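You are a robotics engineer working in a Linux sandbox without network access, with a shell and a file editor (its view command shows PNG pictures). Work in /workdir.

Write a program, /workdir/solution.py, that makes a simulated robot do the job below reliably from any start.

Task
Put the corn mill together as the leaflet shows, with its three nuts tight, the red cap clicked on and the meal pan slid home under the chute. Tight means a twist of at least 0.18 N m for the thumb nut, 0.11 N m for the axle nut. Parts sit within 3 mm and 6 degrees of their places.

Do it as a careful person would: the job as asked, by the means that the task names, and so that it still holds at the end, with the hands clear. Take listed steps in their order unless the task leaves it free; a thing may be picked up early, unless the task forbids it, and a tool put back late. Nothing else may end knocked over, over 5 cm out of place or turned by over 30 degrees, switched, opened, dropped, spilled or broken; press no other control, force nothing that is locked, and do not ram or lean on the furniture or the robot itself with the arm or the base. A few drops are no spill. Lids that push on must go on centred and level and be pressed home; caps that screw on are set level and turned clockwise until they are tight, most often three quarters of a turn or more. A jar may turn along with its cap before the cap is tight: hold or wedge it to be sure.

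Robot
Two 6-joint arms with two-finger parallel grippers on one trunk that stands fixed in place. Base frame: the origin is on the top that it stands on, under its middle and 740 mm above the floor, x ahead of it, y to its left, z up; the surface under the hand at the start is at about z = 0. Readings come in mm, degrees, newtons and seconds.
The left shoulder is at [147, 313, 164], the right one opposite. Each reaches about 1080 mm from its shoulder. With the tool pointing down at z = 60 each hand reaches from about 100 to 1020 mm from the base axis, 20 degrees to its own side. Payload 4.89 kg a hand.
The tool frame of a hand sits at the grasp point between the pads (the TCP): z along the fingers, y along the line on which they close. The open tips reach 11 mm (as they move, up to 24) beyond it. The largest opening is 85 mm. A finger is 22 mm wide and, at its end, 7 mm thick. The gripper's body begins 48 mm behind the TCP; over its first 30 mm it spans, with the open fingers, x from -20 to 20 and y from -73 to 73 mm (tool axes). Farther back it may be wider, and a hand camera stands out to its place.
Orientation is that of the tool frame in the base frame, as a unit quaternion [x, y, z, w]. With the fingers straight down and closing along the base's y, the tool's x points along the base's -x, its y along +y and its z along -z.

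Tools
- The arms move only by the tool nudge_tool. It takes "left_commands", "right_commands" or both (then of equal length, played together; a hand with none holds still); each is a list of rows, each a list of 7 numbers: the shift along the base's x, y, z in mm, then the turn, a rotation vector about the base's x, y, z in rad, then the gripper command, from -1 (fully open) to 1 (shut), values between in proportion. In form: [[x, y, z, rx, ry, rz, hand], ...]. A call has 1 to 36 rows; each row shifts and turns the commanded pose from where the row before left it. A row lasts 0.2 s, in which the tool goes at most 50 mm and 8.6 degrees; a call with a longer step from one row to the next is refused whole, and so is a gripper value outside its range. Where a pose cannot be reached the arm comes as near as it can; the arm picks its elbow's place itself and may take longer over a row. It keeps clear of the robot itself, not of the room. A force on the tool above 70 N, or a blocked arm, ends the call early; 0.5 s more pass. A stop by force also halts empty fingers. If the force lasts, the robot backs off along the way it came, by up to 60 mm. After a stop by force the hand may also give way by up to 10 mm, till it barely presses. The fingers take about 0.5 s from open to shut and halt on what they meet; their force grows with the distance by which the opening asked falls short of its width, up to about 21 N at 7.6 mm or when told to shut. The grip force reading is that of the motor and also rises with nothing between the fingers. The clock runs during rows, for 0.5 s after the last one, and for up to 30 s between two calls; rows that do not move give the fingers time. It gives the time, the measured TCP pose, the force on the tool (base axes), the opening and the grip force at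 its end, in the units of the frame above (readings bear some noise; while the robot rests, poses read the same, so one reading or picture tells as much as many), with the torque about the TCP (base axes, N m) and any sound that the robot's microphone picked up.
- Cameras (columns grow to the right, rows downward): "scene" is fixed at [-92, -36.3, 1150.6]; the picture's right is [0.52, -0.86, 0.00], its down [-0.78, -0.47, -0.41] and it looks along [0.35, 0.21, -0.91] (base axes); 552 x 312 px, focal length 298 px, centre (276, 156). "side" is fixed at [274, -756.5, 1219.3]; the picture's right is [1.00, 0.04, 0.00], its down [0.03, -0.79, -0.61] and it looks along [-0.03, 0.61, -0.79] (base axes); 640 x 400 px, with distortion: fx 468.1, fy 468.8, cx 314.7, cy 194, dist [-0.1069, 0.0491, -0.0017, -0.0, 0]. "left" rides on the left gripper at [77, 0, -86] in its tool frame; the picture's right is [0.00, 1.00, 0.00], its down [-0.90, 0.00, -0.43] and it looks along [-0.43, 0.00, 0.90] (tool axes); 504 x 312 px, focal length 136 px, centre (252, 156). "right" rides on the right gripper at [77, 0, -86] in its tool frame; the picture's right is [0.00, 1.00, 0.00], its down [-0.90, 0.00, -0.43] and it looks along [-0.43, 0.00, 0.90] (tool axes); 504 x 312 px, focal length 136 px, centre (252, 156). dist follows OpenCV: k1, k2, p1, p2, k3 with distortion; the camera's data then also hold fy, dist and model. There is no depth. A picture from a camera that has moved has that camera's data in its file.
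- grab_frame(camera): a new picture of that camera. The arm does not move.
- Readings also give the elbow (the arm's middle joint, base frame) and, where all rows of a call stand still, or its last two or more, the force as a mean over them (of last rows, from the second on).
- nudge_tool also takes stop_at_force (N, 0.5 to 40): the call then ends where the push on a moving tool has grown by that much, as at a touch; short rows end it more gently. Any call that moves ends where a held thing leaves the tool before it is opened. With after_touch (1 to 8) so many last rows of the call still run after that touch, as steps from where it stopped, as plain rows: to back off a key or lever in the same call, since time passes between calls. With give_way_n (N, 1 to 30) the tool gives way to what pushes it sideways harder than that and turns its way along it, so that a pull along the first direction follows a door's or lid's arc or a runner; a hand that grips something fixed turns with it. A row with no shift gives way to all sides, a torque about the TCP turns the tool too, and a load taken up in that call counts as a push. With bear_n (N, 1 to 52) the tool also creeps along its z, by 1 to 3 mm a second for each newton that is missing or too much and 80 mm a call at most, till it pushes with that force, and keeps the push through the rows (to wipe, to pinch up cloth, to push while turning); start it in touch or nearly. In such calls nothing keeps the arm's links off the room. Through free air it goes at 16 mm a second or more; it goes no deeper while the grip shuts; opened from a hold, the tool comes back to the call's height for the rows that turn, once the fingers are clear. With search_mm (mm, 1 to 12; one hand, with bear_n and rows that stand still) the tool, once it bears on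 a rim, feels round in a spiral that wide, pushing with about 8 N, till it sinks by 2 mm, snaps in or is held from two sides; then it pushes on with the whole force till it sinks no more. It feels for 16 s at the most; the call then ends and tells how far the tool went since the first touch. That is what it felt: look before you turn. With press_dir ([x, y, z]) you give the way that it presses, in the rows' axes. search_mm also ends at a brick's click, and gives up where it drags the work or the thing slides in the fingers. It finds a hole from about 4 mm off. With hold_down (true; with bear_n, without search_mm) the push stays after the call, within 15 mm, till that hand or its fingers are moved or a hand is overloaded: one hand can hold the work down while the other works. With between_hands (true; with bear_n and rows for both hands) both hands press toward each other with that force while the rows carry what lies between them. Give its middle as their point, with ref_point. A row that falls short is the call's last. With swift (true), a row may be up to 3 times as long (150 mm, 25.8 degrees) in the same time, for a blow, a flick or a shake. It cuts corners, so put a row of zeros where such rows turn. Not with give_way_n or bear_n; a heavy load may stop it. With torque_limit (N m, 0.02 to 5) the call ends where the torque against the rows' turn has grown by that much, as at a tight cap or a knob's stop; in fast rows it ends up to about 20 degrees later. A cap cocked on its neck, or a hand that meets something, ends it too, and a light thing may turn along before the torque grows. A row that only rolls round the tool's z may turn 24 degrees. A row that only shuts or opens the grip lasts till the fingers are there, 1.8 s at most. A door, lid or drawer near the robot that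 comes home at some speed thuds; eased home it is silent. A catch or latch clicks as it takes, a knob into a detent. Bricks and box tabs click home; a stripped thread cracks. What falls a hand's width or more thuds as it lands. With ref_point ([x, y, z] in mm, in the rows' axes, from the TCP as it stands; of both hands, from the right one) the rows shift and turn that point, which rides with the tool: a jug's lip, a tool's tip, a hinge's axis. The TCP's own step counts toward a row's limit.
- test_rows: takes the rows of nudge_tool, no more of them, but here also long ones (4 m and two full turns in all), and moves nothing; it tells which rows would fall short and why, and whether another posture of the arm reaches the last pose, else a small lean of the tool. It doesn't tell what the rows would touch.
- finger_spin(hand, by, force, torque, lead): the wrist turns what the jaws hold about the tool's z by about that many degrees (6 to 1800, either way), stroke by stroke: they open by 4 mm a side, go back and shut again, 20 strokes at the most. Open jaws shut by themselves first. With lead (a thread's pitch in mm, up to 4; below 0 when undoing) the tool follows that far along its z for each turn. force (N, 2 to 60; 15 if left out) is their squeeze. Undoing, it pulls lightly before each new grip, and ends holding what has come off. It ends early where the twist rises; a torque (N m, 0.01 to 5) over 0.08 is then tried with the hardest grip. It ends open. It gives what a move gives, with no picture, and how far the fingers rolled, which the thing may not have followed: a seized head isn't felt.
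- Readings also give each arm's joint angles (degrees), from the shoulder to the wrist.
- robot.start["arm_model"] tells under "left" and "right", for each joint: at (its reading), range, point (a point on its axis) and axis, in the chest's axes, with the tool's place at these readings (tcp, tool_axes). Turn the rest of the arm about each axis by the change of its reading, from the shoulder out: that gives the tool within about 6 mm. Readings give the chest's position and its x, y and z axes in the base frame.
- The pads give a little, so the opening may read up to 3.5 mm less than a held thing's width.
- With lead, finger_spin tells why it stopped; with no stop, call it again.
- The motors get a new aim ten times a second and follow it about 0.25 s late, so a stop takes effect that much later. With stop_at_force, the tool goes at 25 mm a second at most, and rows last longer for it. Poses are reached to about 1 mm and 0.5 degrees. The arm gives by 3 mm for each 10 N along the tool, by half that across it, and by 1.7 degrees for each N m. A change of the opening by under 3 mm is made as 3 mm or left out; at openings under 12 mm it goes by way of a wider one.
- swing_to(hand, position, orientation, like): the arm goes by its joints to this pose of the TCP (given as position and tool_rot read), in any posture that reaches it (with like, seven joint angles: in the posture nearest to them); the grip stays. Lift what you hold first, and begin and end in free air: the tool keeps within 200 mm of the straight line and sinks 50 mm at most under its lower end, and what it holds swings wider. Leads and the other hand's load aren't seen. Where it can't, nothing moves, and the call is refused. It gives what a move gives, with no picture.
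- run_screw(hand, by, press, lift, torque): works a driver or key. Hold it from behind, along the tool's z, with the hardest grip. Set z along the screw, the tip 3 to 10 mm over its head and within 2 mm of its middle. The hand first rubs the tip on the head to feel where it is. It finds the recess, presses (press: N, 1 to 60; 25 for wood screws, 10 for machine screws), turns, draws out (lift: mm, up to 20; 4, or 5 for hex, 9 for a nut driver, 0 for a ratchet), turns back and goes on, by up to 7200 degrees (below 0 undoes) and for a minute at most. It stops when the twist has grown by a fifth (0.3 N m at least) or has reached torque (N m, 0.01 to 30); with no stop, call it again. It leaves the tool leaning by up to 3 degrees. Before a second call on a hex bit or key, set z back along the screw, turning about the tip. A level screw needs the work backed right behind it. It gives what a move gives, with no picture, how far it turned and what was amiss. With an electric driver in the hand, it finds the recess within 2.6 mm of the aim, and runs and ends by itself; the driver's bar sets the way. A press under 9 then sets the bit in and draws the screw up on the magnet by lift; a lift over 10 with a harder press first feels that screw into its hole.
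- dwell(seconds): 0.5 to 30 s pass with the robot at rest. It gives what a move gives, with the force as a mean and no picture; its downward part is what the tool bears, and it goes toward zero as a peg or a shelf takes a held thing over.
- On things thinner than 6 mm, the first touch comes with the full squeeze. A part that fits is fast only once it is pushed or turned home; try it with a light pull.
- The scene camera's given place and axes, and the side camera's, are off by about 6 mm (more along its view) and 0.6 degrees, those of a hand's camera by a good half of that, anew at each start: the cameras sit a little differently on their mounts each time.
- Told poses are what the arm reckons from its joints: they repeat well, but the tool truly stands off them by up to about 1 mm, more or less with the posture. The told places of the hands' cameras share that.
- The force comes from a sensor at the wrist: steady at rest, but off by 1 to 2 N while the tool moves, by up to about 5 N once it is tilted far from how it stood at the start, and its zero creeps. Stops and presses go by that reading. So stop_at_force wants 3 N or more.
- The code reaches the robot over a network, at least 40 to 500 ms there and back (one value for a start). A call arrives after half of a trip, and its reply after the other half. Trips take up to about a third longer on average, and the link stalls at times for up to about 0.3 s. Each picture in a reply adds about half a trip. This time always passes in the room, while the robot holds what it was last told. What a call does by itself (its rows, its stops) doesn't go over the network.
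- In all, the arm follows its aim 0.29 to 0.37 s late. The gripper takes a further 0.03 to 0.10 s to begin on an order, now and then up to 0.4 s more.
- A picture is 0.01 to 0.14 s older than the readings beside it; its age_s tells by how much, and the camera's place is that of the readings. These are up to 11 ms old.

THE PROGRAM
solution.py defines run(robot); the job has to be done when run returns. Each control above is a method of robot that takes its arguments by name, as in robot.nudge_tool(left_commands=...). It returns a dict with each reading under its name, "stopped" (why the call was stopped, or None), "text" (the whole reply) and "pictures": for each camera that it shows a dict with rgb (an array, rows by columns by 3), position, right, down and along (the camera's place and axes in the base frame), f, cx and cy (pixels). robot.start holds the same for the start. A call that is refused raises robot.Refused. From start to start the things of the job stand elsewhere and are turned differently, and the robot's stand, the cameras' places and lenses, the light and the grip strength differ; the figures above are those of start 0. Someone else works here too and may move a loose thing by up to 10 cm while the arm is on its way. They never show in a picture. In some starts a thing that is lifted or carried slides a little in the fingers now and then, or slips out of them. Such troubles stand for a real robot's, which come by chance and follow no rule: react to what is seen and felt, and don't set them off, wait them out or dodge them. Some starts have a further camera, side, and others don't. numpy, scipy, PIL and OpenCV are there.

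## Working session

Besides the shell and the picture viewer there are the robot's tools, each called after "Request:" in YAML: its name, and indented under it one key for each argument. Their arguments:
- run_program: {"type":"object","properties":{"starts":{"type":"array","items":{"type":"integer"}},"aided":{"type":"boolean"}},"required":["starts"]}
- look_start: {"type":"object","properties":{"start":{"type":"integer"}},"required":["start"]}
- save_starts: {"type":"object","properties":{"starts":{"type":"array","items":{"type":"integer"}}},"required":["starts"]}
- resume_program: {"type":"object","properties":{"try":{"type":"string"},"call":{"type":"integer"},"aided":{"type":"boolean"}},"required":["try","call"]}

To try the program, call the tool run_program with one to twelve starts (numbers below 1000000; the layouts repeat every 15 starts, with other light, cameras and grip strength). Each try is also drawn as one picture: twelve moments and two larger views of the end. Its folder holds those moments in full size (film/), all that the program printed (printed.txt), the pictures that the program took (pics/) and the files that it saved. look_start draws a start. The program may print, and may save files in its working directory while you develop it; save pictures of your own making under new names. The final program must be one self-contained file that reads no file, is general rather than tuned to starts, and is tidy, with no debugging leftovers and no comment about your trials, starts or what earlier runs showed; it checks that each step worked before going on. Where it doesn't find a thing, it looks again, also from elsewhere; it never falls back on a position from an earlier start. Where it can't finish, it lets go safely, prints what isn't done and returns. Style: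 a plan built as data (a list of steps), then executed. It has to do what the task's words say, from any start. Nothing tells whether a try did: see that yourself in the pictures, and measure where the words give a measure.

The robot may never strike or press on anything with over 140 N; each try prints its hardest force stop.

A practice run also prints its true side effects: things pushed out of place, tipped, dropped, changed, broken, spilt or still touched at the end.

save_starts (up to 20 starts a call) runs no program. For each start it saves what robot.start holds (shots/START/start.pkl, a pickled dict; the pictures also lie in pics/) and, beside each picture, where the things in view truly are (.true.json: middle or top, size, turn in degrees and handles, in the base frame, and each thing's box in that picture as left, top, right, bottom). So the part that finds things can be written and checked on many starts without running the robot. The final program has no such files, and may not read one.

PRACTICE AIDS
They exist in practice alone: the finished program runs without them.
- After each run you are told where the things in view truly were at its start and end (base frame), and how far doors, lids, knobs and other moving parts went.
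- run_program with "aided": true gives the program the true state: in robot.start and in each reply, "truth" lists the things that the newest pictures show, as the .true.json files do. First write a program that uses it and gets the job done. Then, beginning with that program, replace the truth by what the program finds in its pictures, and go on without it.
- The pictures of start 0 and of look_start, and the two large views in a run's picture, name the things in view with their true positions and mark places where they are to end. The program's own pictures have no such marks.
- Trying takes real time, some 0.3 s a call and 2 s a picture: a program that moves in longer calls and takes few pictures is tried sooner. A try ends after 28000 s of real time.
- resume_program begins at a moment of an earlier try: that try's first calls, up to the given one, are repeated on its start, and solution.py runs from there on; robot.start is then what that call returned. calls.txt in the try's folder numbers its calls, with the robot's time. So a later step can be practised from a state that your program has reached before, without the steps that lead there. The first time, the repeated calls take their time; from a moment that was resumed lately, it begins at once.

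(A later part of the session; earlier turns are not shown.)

```bash
cd /workdir; cat src/35_vision.py src/40_robot.py
```

```text
# ---------------------------------------------------------------- pictures

def free_run(eye, rays, balls):
    """How far each ray runs before it meets one of the balls."""
    centres = balls[:, :3] - eye
    along = rays @ centres.T
    inside = along ** 2 - (centres ** 2).sum(1) + balls[:, 3] ** 2
    return np.where((inside > 0) & (along > 0), along - np.sqrt(abs(inside)), np.inf).min(-1)


class View:
    """A hand camera's picture with its colours balanced on the wood."""

    def __init__(self, picture, camera, body, fingers):
        self.camera, self.told = camera, pose(picture["position"])
        self.told[:3, :3] = Rotation.from_matrix(np.array([picture[axis] for axis in ("right", "down", "along")]).T).as_matrix()
        self.lens = np.array([[picture["f"], 0, picture["cx"] - 0.5], [0, picture["f"], picture["cy"] - 0.5], [0, 0, 1]])
        rgb = np.asarray(picture["rgb"], np.float32)
        red, green, blue = np.moveaxis(rgb, -1, 0)
        wood = (red > 1.03 * green) & (red < 1.4 * green) & (green > 1.12 * blue) & (green < 2 * blue) & (green > 60)
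        level = np.median(rgb[wood], 0) if wood.sum() > 500 else np.array([185, 155, 110])
        self.image = cv2.GaussianBlur((rgb / level).astype(np.float32), (0, 0), 0.5)
        height, width = red.shape
        columns, rows = np.meshgrid(np.arange(1.5, width, 4), np.arange(1.5, height, 4))
        rays = unit(np.stack([columns, rows, 1 + 0 * rows], -1) @ inverse(self.lens).T @ self.frame[:3, :3].T)
        free = np.where(np.isfinite(free_run(self.eye, rays, fingers)), 0, free_run(self.eye, rays, body))
        self.steepness = cv2.resize(np.maximum(-rays[..., 2], 0).astype(np.float32), (width, height))
        self.free = cv2.resize(free, (width, height), interpolation=cv2.INTER_NEAREST)
        self.free[[0, 1, -2, -1]] = self.free[:, [0, 1, -2, -1]] = 0

    @property
    def frame(self):
        return self.told @ self.camera.correction

    @property
    def eye(self):
        return self.frame[:3, 3]

    def project(self, points):
        rays = carry(inverse(self.frame), points) @ self.lens.T
        return rays[..., :2] / np.maximum(rays[..., 2:], 1.0)

    def shows(self, points):
        pixels = np.clip(self.project(points) + 0.5, 0, np.array(self.free.shape[::-1]) - 1).astype(int)
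        return self.free[pixels[..., 1], pixels[..., 0]] > length(points - self.eye)

    def colours(self, pixels):
        return cv2.remap(self.image, pixels.astype(np.float32), None, cv2.INTER_CUBIC, borderMode=cv2.BORDER_REPLICATE)


@dataclass
class Camera:
    """How a hand camera really sits, relative to where it is told to be."""
    correction: np.ndarray = field(default_factory=pose)


def hidden(points, eye, things):
    """Which points lie behind one of the things."""
    behind = np.zeros(len(points), bool)
    for thing in things:
        if off_segment(thing.pose[:3, 3], points.mean(0), eye) < thing.kind.extent + np.ptp(points, axis=0).max():
            steps = points[:, None] + unit(eye - points)[:, None] * np.geomspace(4, 200, 28)[:, None]
            behind |= (depth_off(thing.kind.solids, carry(inverse(thing.pose), steps)) < -0.7).any(1)
    return behind


# ---------------------------------------------------------------- fitting a shape to its edges

EDGE_TRUST = 200.0
CAMERA_FREEDOM = (3, 3, 5, 0.35, 0.35, 0.35)


class EdgeSight:
    """The edge points of a thing that one view shows, and where it shows them."""

    def __init__(self, view, thing, others=()):
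        edges, points = thing.kind.edges, carry(thing.pose, thing.kind.edges[:, :3])
        facing = (unit(view.eye - points) * (edges[:, 3:5] @ thing.pose[:3, :2].T)).sum(1)
        showing = view.shows(points) & ((edges[:, 6] == ALL_ROUND) | (edges[:, 6] * (facing - 0.05) > 0))
        if showing.any():
            showing[showing] = ~hidden(points[showing], view.eye, [thing, *others])
        self.view, self.edges, self.share = view, edges[showing], showing.mean()

    def measure(self, frame, reach):
        """The points, how far (px) the picture's edge lies outside each, its contrast, and px per mm of a point's shift."""
        view, points = self.view, carry(frame, self.edges[:, :3])
        normals = self.edges[:, 3:5] @ frame[:3, :2].T
        pixels = view.project(points)
        slopes = (view.project(points[:, None] + 0.01 * np.eye(3)) - pixels[:, None]) / 0.01
        along = unit(np.einsum("nk,nkj->nj", np.cross(frame[:3, 2], normals), slopes))
        across = along[:, ::-1] * [1, -1]
        across *= np.sign(np.einsum("nk,nkj,nj->n", normals, slopes, across))[:, None]
        offsets = np.arange(-reach - 1, reach + 1.01, 0.25)
        profile = np.einsum("nsc,nc->ns", view.colours(pixels[:, None] + offsets[:, None] * across[:, None]),
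                            TINTS[self.edges[:, 5].astype(int)])
        drop, offsets = profile[:, :-6] - profile[:, 6:], offsets[3:-3]
        peaked = (drop[:, 1:-1] >= drop[:, :-2]) & (drop[:, 1:-1] > drop[:, 2:])
        best = 1 + np.argmax(peaked * drop[:, 1:-1] * np.exp(-0.5 * (offsets[1:-1] / reach) ** 2), 1)
        before, peak, after = (drop[np.arange(len(best)), best + k] for k in (-1, 0, 1))
        offset = offsets[best] + np.clip(0.125 * (after - before) / np.maximum(2 * peak - before - after, 1e-6), -0.25, 0.25)
        contrast = np.clip((peak - 0.06) / 0.3, 0, 1) * peaked[np.arange(len(best)), best - 1]
        return points, offset, contrast, np.einsum("nkj,nj->nk", slopes, across)


def sensitivity(frame, points, gains):
    """Pixels per mm and per degree, for shifts and turns of points about a frame's own axes."""
    gains = gains @ frame[:3, :3]
    return np.hstack([gains, np.radians(np.cross(carry(inverse(frame), points), gains))])


def fit(thing, views, freedom, others=(), reach=3.0, pivot=None, camera=None):
    """The thing moved onto its edges in the views, with how well it then matches.

    freedom gives the likely shifts and turns along the axes of the pivot frame (its own by default).
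    With a camera, that camera's correction is fitted along with it.
    """
    pivot = thing.pose if pivot is None else pivot
    spread = np.array([*freedom, *(CAMERA_FREEDOM if camera else ())], float) + 1e-3
    change, placed = np.zeros(len(spread)), thing
    if camera:
        change[6:] = [*camera.correction[:3, 3], *np.degrees(turn_between(pose(), camera.correction))]
    for turn, width in enumerate((reach, reach, (reach + 1.25) / 2, 1.5, 1.25, 1.25)):
        if turn in (0, 3):
            sights = [sight for sight in (EdgeSight(view, placed, others) for view in views) if len(sight.edges)]
            if not sights:
                return replace(thing, match=0.0)
        normal, pull, agreement = np.diag(spread ** -2), -change / spread ** 2, []
        for sight in sights:
            points, offset, contrast, gains = sight.measure(placed.pose, round(width * 4) / 4)
            rows = sensitivity(pivot, points, gains)
            if camera:
                rows = np.hstack([rows, -sensitivity(sight.view.frame, points, gains)])
            weight = contrast / (1 + (offset / (0.35 * width)) ** 2) ** 2 * EDGE_TRUST / max(len(points), 30)
            normal, pull = normal + rows.T @ (rows * weight[:, None]), pull + rows.T @ (weight * offset)
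            agreement.append(contrast * np.exp(-(offset / 0.7) ** 2))
        change += np.linalg.solve(normal, pull)
        placed = replace(thing, pose=pivot @ small_pose(change) @ inverse(pivot) @ thing.pose)
        if camera:
            camera.correction = small_pose(change[6:])
    agreement = np.concatenate(agreement)
    one_view = np.where(thing.kind.edges[:, 6] == ALL_ROUND, 1, 0.5).sum()
    return replace(placed, match=agreement.sum() / max(len(agreement), one_view))


def standing(kind, shift=8.0, turn=8.0, rise=0.0):
    """The freedom of a thing that stands level."""
    return shift, shift, rise, 0, 0, turn if kind.period else 0


# ---------------------------------------------------------------- finding things on the table

TABLE = np.array([[-60.0, -720], [700, 720]])
FOUND = 0.3
FEET = [drum(76, 0, 100, (60, 420)), drum(76, 0, 100, (60, -420)), *STAND]


def around(frame, reach):
    """The square piece of the table round a frame."""
    return frame[:2, 3] + reach * np.array([[-1], [1]])


class Map:
    """The views laid over one another on level planes, on a grid of the table."""

    def __init__(self, views, cell, blockers=(), area=TABLE):
        self.views, self.cell, self.layers, self.corner = views, cell, {}, area[0]
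        self.size = tuple(np.ceil((area[1] - area[0]) / cell).astype(int))
        self.weights = []
        for view in views:
            clear = np.isinf(view.free).astype(np.uint8)
            for corners in (corners for thing in blockers for corners in outlines(thing)):
                cv2.fillConvexPoly(clear, cv2.convexHull(np.clip(view.project(corners), -3e3, 3e3).astype(np.int32)), 0)
            self.weights.append(clear * view.steepness ** 8 * np.float32(300 / max(view.eye[2], 200)) ** 2)
        columns, rows = np.meshgrid(*map(np.arange, self.size))
        ground = np.dstack([self.corner[0] + cell * columns, self.corner[1] + cell * rows, 5 + 0 * rows])
        self.free = depth_off(FEET, ground) > 12
        for thing in blockers:
            self.free &= depth_off(thing.kind.solids[:1], carry(inverse(thing.pose), ground)) > 6

    def layer(self, z, tint):
        """How much of the tint the views agree on at that height, and where it is seen at all."""
        if (z, tint) not in self.layers:
            total = np.zeros((*self.size[::-1], 2), np.float32)
            grid = np.array([[self.cell, 0, self.corner[0]], [0, self.cell, self.corner[1]], [0, 0, z], [0, 0, 1]])
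            for view, weight in zip(self.views, self.weights):
                to_pixels = view.lens @ inverse(view.frame)[:3] @ grid
                amount = np.clip(view.image @ TINTS[tint] - min(TINTS[tint].sum(), 0), 0, 2 if tint >= DARK else 1)
                total += cv2.warpPerspective(np.dstack([amount * weight, weight]).astype(np.float32), to_pixels, self.size,
                                             flags=cv2.INTER_LINEAR | cv2.WARP_INVERSE_MAP)
            seen = total[..., 1] > 0.01
            self.layers[z, tint] = np.where(seen, total[..., 0] / (total[..., 1] + 1e-9), 0), seen
        return self.layers[z, tint]

    def candidates(self, kind, count):
        """The poses at which the kind's edges fit best."""
        edges = kind.edges[kind.edges[:, 6] != NEAR_SIDE]
        span = length(edges[:, :2]).max()
        inset, half = np.clip(span / 25, 2.6, 6), int(span / self.cell) + 5
        best, best_yaw = np.full(self.size[::-1], -1.0), np.zeros(self.size[::-1])
        for yaw in np.arange(0, kind.period or 1, min(np.degrees(1.6 * inset / span), 15)):
            turned, scores = pose(yaw=yaw)[:2, :2].T, []
            for z, tint in np.unique(edges[:, [2, 5]], axis=0):
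                group = edges[(edges[:, 2] == z) & (edges[:, 5] == tint)]
                amount, seen = self.layer(z, int(tint))
                score = 0
                for way, unseen in ((1, 0), (-1, 1)):
                    kernel = np.zeros((2 * half + 1,) * 2, np.float32)
                    cells = np.round((group[:, :2] - way * inset * group[:, 3:5]) @ turned / self.cell).astype(int) + half
                    np.add.at(kernel, (cells[:, 1], cells[:, 0]), way / len(group))
                    score = score + cv2.filter2D(amount + np.float32(unseen * 0.3) * ~seen, -1, kernel, borderType=cv2.BORDER_REPLICATE)
                scores.append(np.clip(score, 0, 1) ** (len(group) / len(edges)) if span < 60 else score * len(group) / len(edges))
            score = np.prod(scores, 0) if span < 60 else np.sum(scores, 0)
            best_yaw[score > best] = yaw
            best = np.maximum(best, score)
        best[~self.free] = -1
        found = []
        for _ in range(count):
            row, column = np.unravel_index(best.argmax(), best.shape)
            at = self.corner + self.cell * np.array([column, row])
            found.append(Thing(kind, pose((*at, 0), best_yaw[row, column]), best[row, column]))
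            cv2.circle(best, (int(column), int(row)), int(max(span, 20) / self.cell), -1, -1)
        return found


def outlines(thing):
    """For each of a thing's solids, points whose hull encloses it."""
    ring = np.stack([np.cos(np.arange(12) * np.pi / 6), np.sin(np.arange(12) * np.pi / 6)], -1)
    for x, y, half_x, half_y, r0, r1, z0, z1, _ in thing.kind.solids:
        rims = [np.c_[(x, y) + np.sign(ring.round(3)) * (half_x, half_y) + (r + 2) * ring, np.full(12, z)] for r, z in ((r0, z0), (r1, z1))]
        yield carry(thing.pose, np.vstack(rims))


def best_views(thing, views, count, others=()):
    """The views that show a thing largest and most from above."""
    middle, points = carry(thing.pose, (0, 0, thing.kind.height)), carry(thing.pose, thing.kind.edges[::5, :3])
    worth = [(view.shows(points) & ~hidden(points, view.eye, others)).mean() * unit(view.eye - middle)[2] ** 2
             / length(view.eye - middle) for view in views]
    return [views[k] for k in np.argsort(worth)[::-1][:count] if worth[k] > 0.3 * max(worth)]


def crowd(a, b):
    """Whether two things would have to share room."""
    if gap(a.pose, b.pose) > a.kind.radius + b.kind.radius:
        return False
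    small, large = sorted((a, b), key=lambda thing: thing.kind.radius)
    ground = small.kind.balls[small.kind.balls[:, 2] < 5, :3] * [1, 1, 0.6]
    return depth_off(large.kind.solids, carry(inverse(large.pose) @ small.pose, ground)).min() < 1


def spot_parts(views, wanted, known, area=TABLE):
    """The best matches for a list of kinds, in the room that the known things leave."""
    table, guesses = Map(views, 2.0, known, area), []
    for kind in dict.fromkeys(wanted):
        for guess in table.candidates(kind, kind.count + (2 if kind.radius > 40 else 6)):
            if guess.match > 0.05:
                guesses.append(fit(guess, best_views(guess, views, 4, known), standing(kind), known, reach=2))
    found, wanted = [], list(wanted)
    for guess in sorted(guesses, key=lambda guess: -guess.match - 0.1 * (guess.kind.radius > 40)):
        if guess.match > FOUND and guess.kind in wanted and not any(crowd(guess, thing) for thing in [*found, *known]):
            found.append(replace(guess, doubt=1.0))
            wanted.remove(guess.kind)
    return found


# ---------------------------------------------------------------- driving an arm

ROWS_A_CALL = 36
FALLEN_SHORT = 8.0


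class Arm:
    """One arm with its hand: what it reads and its basic moves."""

    def __init__(self, robot, side, readings):
        self.robot, self.side, self.readings = robot, side, readings
        self.opening, self.aim, self.load, self.heard_click = self.width, self.pose, None, False

    @property
    def pose(self):
        frame = pose(self.readings[f"{self.side}_position"])
        frame[:3, :3] = Rotation.from_quat(self.readings[f"{self.side}_tool_rot"]).as_matrix()
        return frame

    @property
    def joints(self):
        return np.array(self.readings[f"{self.side}_joint angles"], float)[[0, 1, 3, 4, 5, 6]]

    @property
    def width(self):
        return self.readings[f"{self.side}_gripper_width"]

    @property
    def force(self):
        return np.array(self.readings[f"{self.side}_contact_force"], float)

    @property
    def twist(self):
        return self.readings[f"{self.side}_torque"][2]

    @property
    def roll_room(self):
        """How far the wrist can still turn clockwise and anticlockwise."""
        roll = SIDES[self.side] * self.joints[5]
        return JOINT_HIGH[5] + roll, JOINT_HIGH[5] - roll

    def call(self, control, **arguments):
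        try:
            reply = getattr(self.robot, control)(**arguments)
        except self.robot.Refused as refusal:
            raise Setback(f"{control} was refused: {refusal}") from refusal
        self.readings.update(reply)
        self.heard_click |= any(sound in str(reply.get("heard")) for sound in ("snap", "click"))
        return reply

    def commands(self, start, poses):
        hand = float(np.clip(1 - 2 * self.opening / FULL_OPENING, -1, 1))
        rows = [[*(b[:3, 3] - a[:3, 3]), *turn_between(a, b), hand] for a, b in zip([start, *poses], poses)]
        return np.array(rows).tolist()

    def can_follow(self, poses):
        """Whether the robot itself finds all the poses in reach, from one to the next."""
        poses = list(poses)[::-1][::len(poses) // ROWS_A_CALL + 1][::-1]
        return "fall short" not in self.call("test_rows", **{f"{self.side}_commands": self.commands(self.aim, poses)})["text"]

    def follow(self, poses, **options):
        """Runs through the poses, a row each, and returns why it stopped early, if it did."""
        rows, stopped = self.commands(self.aim, poses), None
        while rows and not stopped:
            stopped = self.call("nudge_tool", **{f"{self.side}_commands": rows[:ROWS_A_CALL]}, **options)["stopped"]
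            rows = rows[ROWS_A_CALL:]
        if not stopped and "bear_n" not in options and length(self.pose[:3, 3] - poses[-1][:3, 3]) > FALLEN_SHORT:
            stopped = "it fell short"
        self.aim = self.pose if stopped or "bear_n" in options else poses[-1]
        return stopped

    def move(self, goal, step=40.0, **options):
        return self.follow(line(self.aim, goal, step), **options)

    def stay(self, rows=1, **options):
        return self.follow([self.aim] * rows, **options)

    def open_to(self, opening):
        self.opening = opening
        return self.stay()

    def align(self, goal, within=0.3):
        """Comes down on a pose from the same side each time, which takes up the play in the joints."""
        outward = unit((goal[:3, 3] - [60, 420 * SIDES[self.side], 0]) * [1, 1, 0])
        above = shifted(goal, 2 * np.cross(UP, outward) + 3 * UP)
        for _ in range(3):
            stopped = self.follow([*line(self.aim, above, 25), above, goal])
            self.aim = self.pose
            if stopped or gap(self.pose, goal) < within:
                break
        return stopped
```

```bash
cd /workdir; cat src/50_cell.py src/60_carry.py
```

```text
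# ---------------------------------------------------------------- the work place

# Camera places (x, y on the arm's own side, z), with the hand's yaw and tilt, for looking over the table.
SURVEY = [(400, 130, 300, 0, 0), (170, 150, 300, 0, 10), (250, 350, 300, 0, 20), (430, 420, 300, 0, 0), (230, 580, 300, 0, 25)]
FURTHER = [(100, 620, 300, 60, 20), (400, 600, 300, 0, 0), (560, 330, 340, 180, 0), (330, 250, 280, 90, 0), (120, 220, 280, 0, 25),
           (200, 20, 300, 0, 10), (400, 0, 320, 180, 0)]
# Tool places (x, z) and yaws over the mill, for calibrating a camera.
CALIBRATION = [(0, 215, 0), (0, 215, 90), (0, 215, 180), (0, 215, 270), (100, 140, 0), (-100, 140, 180)]
MOVED_BY = 150.0


def camera_over(at, yaw, tilt):
    """The tool pose that puts the hand's camera at a point."""
    tool = pose(yaw=yaw, pitch=180 + tilt)
    return shifted(tool, np.array(at) - carry(tool, CAMERA_AT))


@dataclass
class Load:
    """A part in the fingers, with its pose in the tool frame and the pose in which it stood."""
    kind: Kind
    pose: np.ndarray
    origin: np.ndarray

    @property
    def balls(self):
        return np.c_[carry(self.pose, self.kind.balls[:, :3]), self.kind.balls[:, 3]]


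class Cell:
    """The robot and what it knows of the things round it."""

    def __init__(self, robot):
        self.robot, self.readings = robot, dict(robot.start)
        self.arms = {side: Arm(robot, side, self.readings) for side in SIDES}
        self.cameras = {side: Camera() for side in SIDES}
        self.mill = self.leaflet = None
        self.mill_for, self.loose, self.fitted, self.table_points, self.attempted = {}, [], [], [], []

    @property
    def fixed(self):
        return [thing for thing in (self.mill, self.leaflet, *self.fitted) if thing]

    @property
    def things(self):
        return self.fixed + self.loose

    @property
    def joints(self):
        return {side: arm.joints for side, arm in self.arms.items()}

    @property
    def unfitted(self):
        return [kind for kind in PARTS for _ in range(kind.count - sum(thing.kind is kind for thing in self.fitted))]

    def part(self, kind):
        return next(thing for thing in self.fitted if thing.kind is kind)

    def others(self, thing):
        return [other for other in self.things if other is not thing]

    def space(self, side, without=None):
        return Space(side, self.others(without), self.arms[OTHER[side]].joints)

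    def view(self, side, picture):
        arm = self.arms[side]
        return View(picture, self.cameras[side], *robot_balls(side, arm.joints, self.arms[OTHER[side]].joints, arm.width))

    def look(self, side):
        return self.view(side, self.robot.grab_frame(camera=side)["pictures"][side])

    def path(self, side, goal):
        """A free path to a tool pose or to joint angles; None if there is none."""
        arm = self.arms[side]
        joints = joints_for(side, goal)[0] if np.ndim(goal) == 2 else goal
        opening, load = (arm.width, arm.load.balls) if arm.load else (arm.opening, None)
        return self.space(side).route(arm.joints, joints, opening, load)

    def travel(self, side, path):
        arm = self.arms[side]
        if path is None:
            raise Setback(f"the {side} arm has no free path")
        stopped = len(path) and arm.follow([*path, path[-1]])
        if stopped:
            raise Setback(f"the {side} arm did not arrive: {stopped}")

    def go(self, side, goal):
        self.travel(side, self.path(side, goal))

    def retreat_for(self, side, park):
        """The posture that an arm has to be in for the other one to reach its park; None if none will do."""
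        arm, other = self.arms[side], self.arms[OTHER[side]]
        for retreat in (arm.joints, *(parked(side, *place) for place in PARKS)):
            if (Space(other.side, self.things, retreat).route(other.joints, park, other.opening) is not None
                    and self.path(side, retreat) is not None):
                return retreat
        return None

    def make_way(self, side, park=None):
        """Parks the other arm, so that this one can work."""
        park = parked(OTHER[side]) if park is None else park
        retreat = self.retreat_for(side, park)
        if retreat is None:
            raise Setback("the arms are in each other's way")
        self.go(side, retreat)
        self.go(OTHER[side], park)

    def has_paths(self, plan, shift):
        """Whether the arm can get to the part, and with it to its goal shifted by so much."""
        thing, side, opening = plan.thing, plan.side, open_width(plan.thing.kind)
        retreat, space = self.retreat_for(side, plan.park), Space(side, self.others(thing), plan.park)
        if retreat is None:
            return False
        over_part = joints_for(side, hover(space, thing.pose @ plan.grasp, opening))[0]
        over_goal = joints_for(side, shifted(plan.goal @ plan.grasp, shift))[0]
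        load = Load(thing.kind, inverse(plan.grasp), thing.pose)
        return (Space(side, self.things, plan.park).route(retreat, over_part, opening) is not None
                and space.route(over_part, over_goal, thing.kind.hold.width, load.balls) is not None)

    def path_to_part(self, plan):
        """Gets both arms ready for a plan; returns the path to over its part, or None if the robot would not go down to it."""
        side, arm, grasp = plan.side, self.arms[plan.side], plan.thing.pose @ plan.grasp
        self.make_way(side, plan.park)
        arm.open_to(open_width(plan.thing.kind))
        over = hover(self.space(side, plan.thing), grasp, arm.opening)
        path = self.path(side, over)
        return path if path is not None and arm.can_follow([*path, *line(over, grasp, 25)]) else None

    def choose(self, plans, shift):
        """Takes the hand over a part by the best plan, shunning those like ones that came to nothing; None if none works."""
        plans, blocked = [plan for plan in plans if sum(plan.likeness(other) == 1 for other in self.attempted) < 3], []
        for _ in range(min(len(plans), 16)):
            plan = max(plans, key=lambda plan: plan.worth - 3 * sum(map(plan.likeness, self.attempted))
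                       - 8 * sum(plan.likeness(other) for other in blocked if np.allclose(other.park, plan.park)))
            path = self.path_to_part(plan) if self.has_paths(plan, shift) else None
            if path is not None:
                self.attempted.append(plan)
                self.travel(plan.side, path)
                return plan
            blocked.append(plan)
            plans = [other for other in plans if other is not plan]
        return None

    def look_from(self, side, tools):
        """Views from those of the tool poses that can be reached."""
        views = []
        for tool in tools:
            if self.space(side).room_at(tool, self.arms[side].opening)[0] > 8:
                try:
                    self.go(side, tool)
                    views.append(self.look(side))
                except Setback:
                    continue
        return views

    def look_over(self, side, places):
        sign = SIDES[side]
        return self.look_from(side, [camera_over((x, y * sign, z), yaw * sign, tilt) for x, y, z, yaw, tilt in places])

    def find_mill(self):
        """Finds the mill and the leaflet that stands behind it."""
        views = [self.view(side, self.robot.start["pictures"][side]) for side in SIDES]
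        for side, y in (("left", 0), ("left", 250), ("right", 250), (None, None)):
            table = Map(views, 4.0)
            mill = table.candidates(MILL, 1)[0]
            leaflets = [found for found in table.candidates(LEAFLET, 8) if gap(found.pose, mill.pose) < 400]
            if mill.match > (0.33 if side else 0.2) and leaflets and leaflets[0].match > 0.5:
                self.mill, self.leaflet = replace(mill, doubt=8), replace(leaflets[0], doubt=10)
                return
            if side:
                self.make_way(side)
                views += self.look_over(side, [(330, y, 470, 0, 0)])
        raise Stuck("the mill and its leaflet were not found")

    def calibrate(self, side):
        """Finds how the hand's camera sits and where the mill is for this arm; returns views of its side of the table."""
        self.make_way(side)
        tools = np.array([self.mill.pose @ pose((x, 0, z), yaw, 180) for x, z, yaw in CALIBRATION])
        near = self.look_from(side, tools[np.argsort(-np.nan_to_num(joints_for(side, tools)[:, 5]))])
        wide, camera, fits = self.look_over(side, SURVEY), self.cameras[side], []
        closer = Map(near, 3.0, area=around(self.mill.pose, 240)).candidates(MILL, 1)[0]
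        for mill in (self.mill, closer, replace(closer, pose=closer.pose @ pose(yaw=180))):
            camera.correction = pose()
            for views, reach in ((near, 5), (near + wide[:2], 2)):
                mill = fit(mill, views, standing(MILL, rise=0.7), reach=reach, camera=camera)
            fits.append((mill, camera.correction))
        mill, camera.correction = max(fits, key=lambda found: found[0].match)
        if len(near) < 3 or mill.match < 0.4:
            raise Stuck(f"the {side} camera could not be calibrated on the mill")
        self.mill_for[side], self.mill = mill.pose, replace(mill, doubt=0)
        return near + wide

    def prepare(self):
        """Calibrates both cameras and finds everything."""
        self.find_mill()
        views = [view for side in SIDES for view in self.calibrate(side)]
        leaflet = fit(self.leaflet, best_views(self.leaflet, views, 5), standing(LEAFLET), reach=4)
        self.leaflet = replace(leaflet, doubt=3) if leaflet.match > 0.4 else self.leaflet
        self.survey(views)
        self.table_points = [thing.pose[:2, 3] for thing in self.things]

    def survey(self, views=()):
        """Finds the loose parts in the views, and looks from other places while any is missing."""
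        views = list(views)
        rounds = [(side, places) for places in ((FURTHER,) if views else (SURVEY, FURTHER)) for side in SIDES]
        for side, places in [*rounds, (None, None)]:
            if len(views) > len(SURVEY):
                self.loose = spot_parts(views, self.unfitted, self.fixed)
                if len(self.loose) == len(self.unfitted):
                    return
            if side:
                self.make_way(side)
                views += self.look_over(side, places)

    def review(self, view, target):
        """Follows the loose parts in a view to where they are now; says whether the target is still in its place."""
        in_place = False
        for thing in sorted(self.loose, key=lambda thing: thing is not target):
            others = self.others(thing)
            if thing is not target and (gap(thing.pose, target.pose) > 220 or EdgeSight(view, thing, others).share < 0.9):
                continue
            seen = fit(thing, [view], standing(thing.kind), others)
            if seen.match > FOUND:
                in_place |= thing is target
            else:
                found = spot_parts([view], [thing.kind], others, around(thing.pose, MOVED_BY + thing.kind.radius))
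                if not found and thing is target:
                    self.loose.remove(thing)
                    raise Setback(f"the {thing.kind.name} is no longer where it was")
                seen = found[0] if found else thing
            thing.pose = seen.pose
        return in_place


# ---------------------------------------------------------------- taking and setting down

TOUCH, TUG = 4.0, 14.0


def holds(arm):
    return arm.load is not None and arm.load.kind.hold.width - 4.5 < arm.width < arm.load.kind.hold.width + 3


def held_pose(arm):
    return arm.pose @ arm.load.pose


def foot_of(arm):
    """The height of the held part's foot."""
    return held_pose(arm)[2, 3]


def tool_for(arm, part_pose):
    return part_pose @ inverse(arm.load.pose)


def come_down(arm, over, goal, gently):
    """Goes down the line from over to goal, feeling its way over the last stretch; returns whether it met something."""
    if arm.aim[2, 3] > goal[2, 3] + gently + 5 and arm.move(toward(goal, over, gently), 30):
        return True
    return bool(arm.move(goal, 5, stop_at_force=TOUCH + 1))


def pick(cell, plan):
    """Grips the part under the hand and lifts it."""
    side, thing, kind = plan.side, plan.thing, plan.thing.kind
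    arm, views = cell.arms[side], [cell.look(side)]
    if not cell.review(views[0], thing):
        raise Setback(f"the {kind.name} has been moved")
    grasp, space = thing.pose @ plan.grasp, cell.space(side, thing)
    if room_over(space, grasp[None], arm.opening).max() < -2:
        raise Setback(f"something is in the way of the {kind.name}")
    over = hover(space, grasp, arm.opening)
    if come_down(arm, over, grasp, kind.height - kind.hold.low + 8):
        raise Setback(f"the fingers met something over the {kind.name}")
    views.append(cell.look(side))
    seen = fit(thing, views, standing(kind, rise=0.5), cell.others(thing))
    if kind in LOOKALIKE:
        tell_apart(cell, thing, seen, views)
    if seen.match < FOUND or gap(seen.pose, thing.pose) > FINGER_ROOM / 2:
        raise Setback(f"the {kind.name} is not between the fingers")
    arm.open_to(0)
    held = squared_up(inverse(arm.pose) @ seen.pose, plan.grasp, kind)
    arm.load = Load(kind, held, arm.pose @ held)
    cell.loose.remove(thing)
    if not holds(arm):
        raise Setback(f"the {kind.name} was not gripped")
    eased = toward(grasp, over, 12)
    stopped = arm.follow([*line(grasp, eased, 6), *line(eased, over, 30)])
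    if stopped or not holds(arm):
        raise Setback(f"the {kind.name} did not come up with the hand")
    check_hold(arm, cell.look(side))


def tell_apart(cell, thing, seen, views):
    """Swaps a part's name with its lookalike's if close views show that they were mixed up."""
    rival = fit(replace(thing, kind=LOOKALIKE[thing.kind]), views, standing(thing.kind, rise=0.5), cell.others(thing))
    twins = [other for other in cell.loose if other.kind is rival.kind]
    if twins and rival.match > seen.match:
        min(twins, key=lambda other: other.match).kind = thing.kind
        thing.kind, thing.pose, thing.match = rival.kind, rival.pose, 1.0
        raise Setback(f"that is a {rival.kind.name}")


def squared_up(held, grasp, kind):
    """A part's pose in the tool frame once the closing pads have centred it, and turned it if it has flats."""
    if kind.hold.spots == Hold.spots:
        return shifted(held, (0, -held[1, 3], 0))
    held = inverse(grasp) @ pose((grasp @ held)[:3, 3])
    return shifted(held, (0, -carry(held, (grasp[0, 3], 0, 0))[1], 0))


def seen_in_fingers(arm, view, slide, freedom):
    """The held part fitted in a view, beginning that far down the fingers, and how far down it then lies."""
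    kind, held = arm.load.kind, held_pose(arm)
    pads = arm.pose @ pose((0, 0, tip_reach(kind.hold.width) - 4))
    swing = 3.0 if kind.radius > 40 else 0.5
    seen = fit(Thing(kind, shifted(held, slide * pads[:3, 2])), [view], (0.3, 0.2, freedom, 0, swing, 0.3), reach=5, pivot=pads)
    return seen, (inverse(pads) @ seen.pose @ inverse(held) @ pads)[2, 3]


def check_hold(arm, view):
    """Makes sure that the held part has not slid far down the fingers."""
    (near, _), *lower = (seen_in_fingers(arm, view, slide, 2.5) for slide in (0, 7, 14, 21))
    far, slide = max(lower, key=lambda found: found[0].match)
    if slide > 5 and far.match > max(near.match + 0.1, FOUND):
        arm.load.pose = inverse(arm.pose) @ far.pose
        raise Setback(f"the {arm.load.kind.name} has slid down the fingers")


def measure_load(cell, side):
    """Looks at the held part, which may have slid or swung a little between the pads; returns the view."""
    arm, view = cell.arms[side], cell.look(side)
    check_hold(arm, view)
    (slid, slide), (in_place, _) = (seen_in_fingers(arm, view, 0, freedom) for freedom in (2.5, 0.1))
    if not holds(arm) or slid.match < 0.08:
        raise Setback(f"the {arm.load.kind.name} does not sit in the fingers as it did")
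    arm.load.pose = inverse(arm.pose) @ (slid if slide > 2 else in_place).pose
    return view


def let_go(cell, side):
    """Opens the fingers and draws them straight up."""
    arm = cell.arms[side]
    kind, arm.load = arm.load.kind, None
    arm.open_to(max(kind.hold.width + 10, arm.width + 6))
    withdraw(cell, side)


def withdraw(cell, side):
    """Raises the hand clear of whatever stands under it; says whether it came up freely."""
    arm = cell.arms[side]
    arm.aim, options = arm.pose, {}
    if gap(arm.aim, cell.mill.pose) < 130:
        top = max(thing.pose[2, 3] + thing.kind.height for thing in [cell.mill, *cell.fitted])
        foot = foot_of(arm) if arm.load else arm.aim[2, 3] - tip_reach(arm.width)
        goal, options = raised(arm.aim, max(top + 12 - foot, 0)), {"stop_at_force": TUG} if arm.load else {}
    else:
        goal = hover(cell.space(side), arm.aim, arm.width) if arm.aim[2, 3] < TRAVEL_HEIGHT - 30 else arm.aim
    eased = raised(arm.aim, 1)
    return goal[2, 3] < eased[2, 3] or not arm.follow([eased, *line(eased, goal, 25), goal], **options)


def set_down(cell, side, goal):
    """Stands the held part on the table, pressing a large one level if it has swung in the fingers."""
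    arm = cell.arms[side]
    kind = arm.load.kind
    tool = tool_for(arm, goal)
    over = hover(cell.space(side), tool, open_width(kind))
    path = cell.path(side, over)
    cell.travel(side, cell.path(side, toward(tool, over, 70)) if path is None else path)
    if not come_down(arm, over, raised(tool, 8), 25):
        arm.move(raised(tool, -22), 2, stop_at_force=TOUCH)
    if kind.radius > 40 and foot_of(arm) > 5:
        arm.move(tool, 2, stop_at_force=TUG)
    if not holds(arm) or foot_of(arm) > 15:
        raise Setback(f"the {kind.name} did not reach the table")
    let_go(cell, side)
    cell.loose.append(Thing(kind, goal))


def free_spots(cell, thing):
    """Poses on the table, between the things that stood on it, with the most room round the part first."""
    hull = cv2.convexHull(np.array(cell.table_points, np.float32))
    places = [(x, y, 0) for x in range(150, 500, 20) for y in range(-400, 401, 20)
              if cv2.pointPolygonTest(hull, (x, y), True) > 25]
    spots = np.array([pose(at, yaw) for at in places for yaw in (range(0, 180, 45) if thing.kind.radius > 45 else [0])])
    ground = balls_at(spots, thing.kind.balls[thing.kind.balls[:, 2] < 5])[..., :3]
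    room = depth_off(FEET, ground).min(1) - 60
    for other in cell.others(thing):
        room = np.minimum(room, depth_off(other.kind.solids, carry(inverse(other.pose), ground)).min(1))
    worth = np.minimum(room, 60) - length(spots[:, :2, 3] - thing.pose[:2, 3]) / 40
    chosen = []
    for spot in spots[room > 22][np.argsort(-worth[room > 22])]:
        if len(chosen) < 12 and all(gap(spot, other) > 45 for other in chosen):
            chosen.append(spot)
    return chosen


def turns_of(kind, spot):
    """The ways round in which a part can stand at a spot."""
    return np.array([spot @ pose(yaw=yaw) for yaw in range(0, 360, 180 if kind.radius > 45 else 30)])


def stage(cell, thing, suits=lambda moved: True):
    """Moves a part to a free spot that suits, with the hand leaning if need be; says whether it found a way."""
    spots = [spot for spot in free_spots(cell, thing) if suits(replace(thing, pose=spot))]
    for tilt in TILTS if spots else ():
        goals = np.vstack([turns_of(thing.kind, spot) for spot in spots[:4]])
        plan = cell.choose(carries(thing, cell.things, cell.joints, goals, rises(70), tilt), 70 * UP)
        if plan:
            pick(cell, plan)
            set_down(cell, plan.side, plan.goal)
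            return True
    return False


def hindrances(cell, part):
    """The loose things that stand in the way of the best grasps that a part would have without them."""
    kind, others = part.kind, [thing for thing in cell.loose if thing is not part]
    for tilt in TILTS:
        plans = carries(part, cell.fixed, cell.joints, part.pose[None], rises(70), tilt)
        blocking = [[thing for thing in others
                     if room_over(Space(plan.side, [thing], plan.park), (part.pose @ plan.grasp)[None], open_width(kind)).max() <= 0]
                    for plan in sorted(plans, key=lambda plan: -plan.worth)[:8]]
        if any(blocking):
            return list(dict.fromkeys(thing for things in sorted(blocking, key=len) for thing in things))
    return []


def put_back(cell, side):
    """Stands the held part where it came from or, failing that, on a free spot."""
    arm = cell.arms[side]
    kind, origin = arm.load.kind, arm.load.origin
    goals = [pose((*origin[:2, 3], 0), yaw_of(origin))]
    for spot in free_spots(cell, Thing(kind, origin))[:4]:
        turns = turns_of(kind, spot)
        room = room_along(cell.space(side), tool_for(arm, turns), rises(70), open_width(kind))
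        if room.max() > 3:
            goals.append(turns[room.argmax()])
    for goal in goals:
        try:
            return set_down(cell, side, goal)
        except Setback:
            if not holds(arm):
                raise
            withdraw(cell, side)
    raise Stuck(f"there is no room to put the {kind.name} down")


def clear_hands(cell):
    """Gets both hands empty and clear of the things."""
    for side, arm in cell.arms.items():
        if arm.load and not holds(arm):
            last = held_pose(arm)
            cell.loose.append(Thing(arm.load.kind, pose((*last[:2, 3], 0), yaw_of(last))))
            let_go(cell, side)
        elif not withdraw(cell, side) and arm.load:
            name = arm.load.kind.name
            let_go(cell, side)
            raise Stuck(f"the {name} is jammed on the mill")
        elif arm.load:
            put_back(cell, side)
```

```bash
cd /workdir; cat src/70_fit.py src/80_plan.py
```

```text
# ---------------------------------------------------------------- fitting a part to the mill

AXLE_TOP, AXLE_SHOULDER, STUD_TOP, PIN_TOP = 186.0, 173.0, 116.0, 210.5
SEAT_PLAY, SLIDE_PLAY = 2.5, 5.0
PAN_START = -35.0
ROLL_A_ROW, ROLL_MARGIN = 23.5, 12.0
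TWIST_A_DEGREE, TWIST_TO_SPARE, LEAST_TWIST_TO_SPARE = 0.013, 0.11, 0.035
CAP_PUSHES = (20, 28, 36)


@dataclass
class Step:
    """One part's fitting.

    seat and yaw place the part in the mill's frame. Its foot meets its axle, stud or pin at the height
    entry, and the hand takes it down to the height lowest: from there it falls, or a nut's thread begins.
    """
    kind: Kind
    skill: callable
    seat: tuple
    entry: float = 0.0
    lowest: float = 0.0
    yaw: float = 0.0
    pitch: float = 0.0
    twist: float = 0.0

    def __post_init__(self):
        self.lowest = max(self.lowest, self.seat[2])

    def seat_pose(self, mill):
        return mill @ pose(self.seat, self.yaw)

    def shifts(self, mill):
        """The places, relative to the seat, that the part goes through in the fingers."""
        if self.kind is PAN:
            return [mill[:3, :3] @ by for by in ((0, 0, 0), (PAN_START, 0, 0), (PAN_START, 0, 45), (PAN_START, 0, 90))]
        low, high = self.seat[2] if self.pitch else self.lowest, self.entry + 20
        return [(0, 0, z - self.seat[2]) for z in np.linspace(low, high, int((high - low) / 30) + 2)]


def at_height(frame, z):
    return raised(frame, z - frame[2, 3])


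def bring_over(cell, side, step, start):
    """Carries the held part to a pose over its seat, the way round that leaves the hand most room; returns the seat."""
    arm, mill = cell.arms[side], cell.mill_for[side]
    seats = alike(step.kind, step.seat_pose(mill))
    tools = tool_for(arm, seats)
    room = room_along(cell.space(side), tools, step.shifts(mill), open_width(step.kind))
    effort = length((joints_for(side, shifted(tools, start)) - arm.joints) * JOINT_COST)
    for best in np.argsort(np.nan_to_num(effort / 50 - np.minimum(room, 10), nan=np.inf))[:8]:
        path = cell.path(side, shifted(tools[best], start)) if room[best] > -4 else None
        if path is not None:
            cell.travel(side, path)
            return seats[best]
    raise Setback(f"the hand has no way to the seat of the {step.kind.name}")


def approach(cell, side, step):
    """Brings the held part over its seat and measures it there; returns the seat."""
    seat = bring_over(cell, side, step, (0, 0, step.entry + 20 - step.seat[2]))
    view = measure_load(cell, side)
    return shifted(seat, pin_offset(cell, side, view)) if step.entry == PIN_TOP else seat


def pin_offset(cell, side, view):
    """How far the crank's pin stands from where it would with the crank pointing straight ahead."""
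    arm, crank = cell.arms[side], cell.part(CRANK)
    straight = at_height(cell.mill_for[side], crank.pose[2, 3])
    others = cell.others(crank) + ([Thing(arm.load.kind, held_pose(arm))] if arm.load else [])
    crank.pose, seen = straight @ pose(yaw=yaw_of(crank.pose) - yaw_of(straight)), crank
    for reach in (8, 3):
        seen = fit(seen, [view], (0.4, 0.4, 0.5, 0, 0, 6), others, reach=reach)
    if seen.match > 0.15:
        crank.pose = seen.pose
    return (carry(crank.pose, (PIN_SPAN, 0, 0)) - carry(straight, (PIN_SPAN, 0, 0))) * [1, 1, 0]


def sink(arm, z, edges):
    """Lowers the held part till its foot is at z or it meets something, most gently round the heights of the edges."""
    foot = (arm.aim @ arm.load.pose)[2, 3]
    offset, poses = arm.aim[2, 3] - foot, []
    while foot > z:
        foot = max(foot - (1.6 if any(-2 < foot - edge < 7 for edge in edges) else 4.5), z)
        poses.append(at_height(arm.aim, foot + offset))
    stopped = poses and arm.follow(poses, stop_at_force=TOUCH)
    if not holds(arm):
        raise Setback(f"the {arm.load.kind.name} left the fingers")
    return bool(stopped)


def feel_down(arm, step):
    """Lowers the held part, feeling round wherever it catches; says whether it got down."""
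    for _ in range(3):
        sink(arm, step.lowest - 1.5, (step.entry, AXLE_SHOULDER, step.lowest))
        caught_at = foot_of(arm)
        if caught_at < step.lowest + SEAT_PLAY:
            return True
        arm.stay(3, bear_n=8, search_mm=4)
        if foot_of(arm) > caught_at - 3.5:
            break
    return foot_of(arm) < step.lowest + SLIDE_PLAY


def thread_on(arm, step, seat):
    """Takes the held part down over its axle, stud or pin, trying other turns of it if it goes on the square sleeve."""
    on_square = step.kind in (CONE, WORM, COLLAR, CRANK)
    for turn in (0, 6, -6, 13, -13, 21, -21) if on_square else (0, 0):
        arm.align(tool_for(arm, at_height(seat @ pose(yaw=turn), step.entry + 4)))
        if feel_down(arm, step):
            if turn:
                arm.move(tool_for(arm, arm.aim @ arm.load.pose @ pose(yaw=-turn)))
            return
        if arm.move(raised(arm.aim, step.entry + 7 - foot_of(arm)), 12, stop_at_force=TUG):
            break
    raise Setback(f"the {step.kind.name} does not go on")


def slip_on(cell, side, step):
    """Slips a part over the axle, a stud or the pin, down to its seat."""
    arm, seat = cell.arms[side], approach(cell, side, step)
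    thread_on(arm, step, seat)
    if not sink(arm, step.lowest - SLIDE_PLAY - 2, [step.lowest]):
        raise Setback(f"nothing bears the {step.kind.name} at its seat")
    let_go(cell, side)
    return seat


def drop_on(cell, side, step):
    """Takes a part down the axle as far as the hand can follow, and lets it slide the rest of the way."""
    arm, seat = cell.arms[side], approach(cell, side, step)
    thread_on(arm, step, seat)
    released = at_height(seat, foot_of(arm))
    let_go(cell, side)
    view = cell.look(side)
    down, up = (fit(Thing(step.kind, at), [view], standing(step.kind, 1, 3, 2), cell.fixed) for at in (seat, released))
    if up.match > max(down.match, FOUND):
        raise Stuck(f"the {step.kind.name} hangs above its seat")
    return seat


def slide_in(cell, side, step):
    """Stands the pan between its rails and slides it to the stop."""
    arm, ahead = cell.arms[side], cell.mill_for[side][:3, 0]
    seat = bring_over(cell, side, step, PAN_START * ahead + 90 * UP)
    measure_load(cell, side)
    start = shifted(seat, PAN_START * ahead)
    arm.move(tool_for(arm, raised(start, 80)))
    come_down(arm, arm.aim, tool_for(arm, raised(start, 12)), 5)
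    sink(arm, step.lowest - 1.5, [step.lowest])
    if foot_of(arm) > step.lowest + 4.2:
        raise Setback("the pan does not stand between its rails")
    arm.move(raised(arm.pose, 0.7))
    entry, goal = arm.aim, shifted(arm.aim, (5 - PAN_START) * ahead)
    near = shifted(goal, -12 * ahead)
    at_stop = arm.follow([*line(entry, near, 4), *line(near, goal, 1.5)], stop_at_force=TOUCH + 1)
    if not (at_stop and holds(arm)) or gap(held_pose(arm), seat) > 4:
        arm.move(entry, 10)
        raise Setback("the pan does not slide home")
    let_go(cell, side)
    return seat


def rolls(start, angle, pitch, step=ROLL_A_ROW):
    """Poses that turn the hand clockwise, seen from above, and follow a thread down."""
    count = max(int(np.ceil(abs(angle) / step)), 1)
    return [raised(start, -pitch * turn / 360) @ pose(yaw=turn) for turn in np.linspace(0, angle, count + 1)[1:]]


def take_new_hold(arm, at):
    """Opens the fingers round the nut, winds the wrist back and grips again; returns the twist that reads with no load."""
    arm.open_to(arm.load.kind.hold.width + 8)
    slack, arm.aim = arm.twist, arm.pose
    centred = pose(at, yaw_of(arm.aim), 180)
    arm.follow([centred, *rolls(centred, min(ROLL_MARGIN - arm.roll_room[1], 0), 0)])
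    arm.open_to(0)
    if not holds(arm):
        raise Setback(f"the {arm.load.kind.name} is not between the fingers")
    return slack


def tighten(arm, step, slack):
    """Turns on by small steps, never back, till the nut bears its twist with some to spare; returns the most that it bore."""
    most, goal = 0.0, step.twist + TWIST_TO_SPARE
    while most < goal and arm.roll_room[0] > ROLL_MARGIN + 20:
        turn = np.clip((goal - arm.twist + slack) / TWIST_A_DEGREE, 5, 20)
        if arm.follow(rolls(arm.aim, turn, step.pitch, 10)):
            break
        most = max(most, arm.twist - slack)
    return most


def screw_on(cell, side, step):
    """Sets a nut on its thread, runs it down and tightens it."""
    arm, seat = cell.arms[side], approach(cell, side, step)
    thread_on(arm, step, seat)
    top = np.array([*(seat[:2, 3] + held_pose(arm)[:2, 3]) / 2, arm.pose[2, 3]])
    arm.load.pose = shifted(arm.load.pose, arm.load.pose[:3, 3] * [-1, -1, 0])
    needed = (step.lowest - step.seat[2]) / step.pitch * 360
    turned, resisted = 0.0, False
    while turned < 2 * needed:
        slack = take_new_hold(arm, top - UP * step.pitch * min(turned, needed) / 360)
        room = arm.roll_room[0]
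        if resisted:
            resisted, most = False, tighten(arm, step, slack)
        else:
            resisted, most = bool(arm.follow(rolls(arm.aim, room - ROLL_MARGIN, step.pitch), torque_limit=0.07)), 0.0
        turned += max(room - arm.roll_room[0], 10)
        if most > step.twist + LEAST_TWIST_TO_SPARE:
            if turned < 0.6 * needed:
                raise Setback(f"the {step.kind.name} binds before it is down")
            let_go(cell, side)
            return seat
    raise Setback(f"the {step.kind.name} does not get tight")


def click_on(cell, side, step):
    """Sets the cap on the pin and presses it with the finger tips till it clicks."""
    arm, seat = cell.arms[side], approach(cell, side, step)
    arm.heard_click = False
    thread_on(arm, step, seat)
    over = pose((*held_pose(arm)[:2, 3], foot_of(arm) + CAP.height + 8 + tip_reach(0)), yaw_of(arm.aim), 180)
    let_go(cell, side)
    arm.move(raised(over, 5))
    arm.open_to(0)
    arm.align(over)
    arm.move(raised(over, -20), 2, stop_at_force=TOUCH)
    for push in CAP_PUSHES:
        arm.stay(5, bear_n=push)
        if arm.heard_click:
            break
    arm.move(raised(arm.pose, 12))
    arm.move(raised(over, -20), 1.5, stop_at_force=TOUCH)
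    seated = arm.pose[2, 3] - tip_reach(0) - CAP.height < step.seat[2] + (2.5 if arm.heard_click else 1)
    withdraw(cell, side)
    if not seated:
        raise Stuck("the cap does not click on")
    return seat


# ---------------------------------------------------------------- the job

STUDS = (STUD_SPAN, -STUD_SPAN)
PLAN = [
    Step(PAN, slide_in, (-73, 0, 10)),
    Step(THRUST_RING, drop_on, (0, 0, 63), AXLE_TOP, lowest=121),
    Step(SLEEVE, slip_on, (0, 0, 71), AXLE_TOP),
    Step(CONE, drop_on, (0, 0, 74), AXLE_TOP, lowest=124),
    Step(WORM, slip_on, (0, 0, 98), AXLE_TOP),
    Step(BURR_RING, slip_on, (0, 0, 80), AXLE_TOP, yaw=90),
    Step(HOPPER, slip_on, (0, 0, 92), AXLE_TOP, yaw=90),
    *(Step(SPACER, slip_on, (0, y, 97), STUD_TOP) for y in STUDS),
    *(Step(THUMB_NUT, screw_on, (0, y, 105), STUD_TOP, lowest=111, pitch=1.0, twist=0.18) for y in STUDS),
    Step(COLLAR, slip_on, (0, 0, 136), AXLE_TOP),
    Step(CRANK, slip_on, (0, 0, 152), AXLE_TOP),
    Step(AXLE_NUT, screw_on, (0, 0, 173), AXLE_TOP, lowest=180, pitch=1.25, twist=0.11),
    Step(GRIP, slip_on, (PIN_SPAN, 0, 161), PIN_TOP),
    Step(CAP, click_on, (PIN_SPAN, 0, 202), PIN_TOP, lowest=205),
]
ATTEMPTS = 10


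def fetch(cell, step):
    """Takes the step's part in a grasp in which it can be fitted; returns the side of the arm that holds it."""
    seats, shifts = alike(step.kind, step.seat_pose(cell.mill.pose)), step.shifts(cell.mill.pose)

    def plans_for(thing, things):
        return carries(thing, things, cell.joints, seats, shifts, all_round=step.pitch > 0)

    for _ in range(4):
        if not any(thing.kind is step.kind for thing in cell.loose):
            cell.survey()
        parts = [thing for thing in cell.loose if thing.kind is step.kind]
        if not parts:
            raise Stuck(f"the {step.kind.name} was not found")
        plan = cell.choose([plan for thing in parts for plan in plans_for(thing, cell.things)], shifts[-1])
        if plan:
            pick(cell, plan)
            return plan.side
        if not (any(stage(cell, part, lambda moved: plans_for(moved, cell.others(part))) for part in parts)
                or any(stage(cell, thing) for thing in hindrances(cell, parts[0]))):
            break
    raise Stuck(f"the {step.kind.name} cannot be reached")


def carry_out(cell, step):
    """Does one step, beginning it anew after each setback; returns the side of the arm that did it."""
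    cell.attempted.clear()
    for attempt in range(ATTEMPTS):
        try:
            if attempt:
                clear_hands(cell)
            side = fetch(cell, step)
            cell.fitted.append(Thing(step.kind, step.skill(cell, side, step), doubt=0))
            return side
        except Setback as setback:
            print(f"{step.kind.name}: {setback}")
    raise Stuck(f"the {step.kind.name} could not be fitted")


def stand_back(cell):
    """Leaves both hands empty and away from the mill."""
    try:
        clear_hands(cell)
        for side in SIDES:
            cell.make_way(side)
    except (Stuck, Setback) as reason:
        print(f"The hands could not be parked: {reason}")


def run(robot):
    cell, todo = Cell(robot), list(PLAN)
    try:
        cell.prepare()
        while todo:
            carry_out(cell, todo[0])
            todo.pop(0)
    except (Stuck, Setback) as reason:
        print(f"Not done: {', '.join(step.kind.name for step in todo)} ({reason})")
    if cell.mill:
        stand_back(cell)
```

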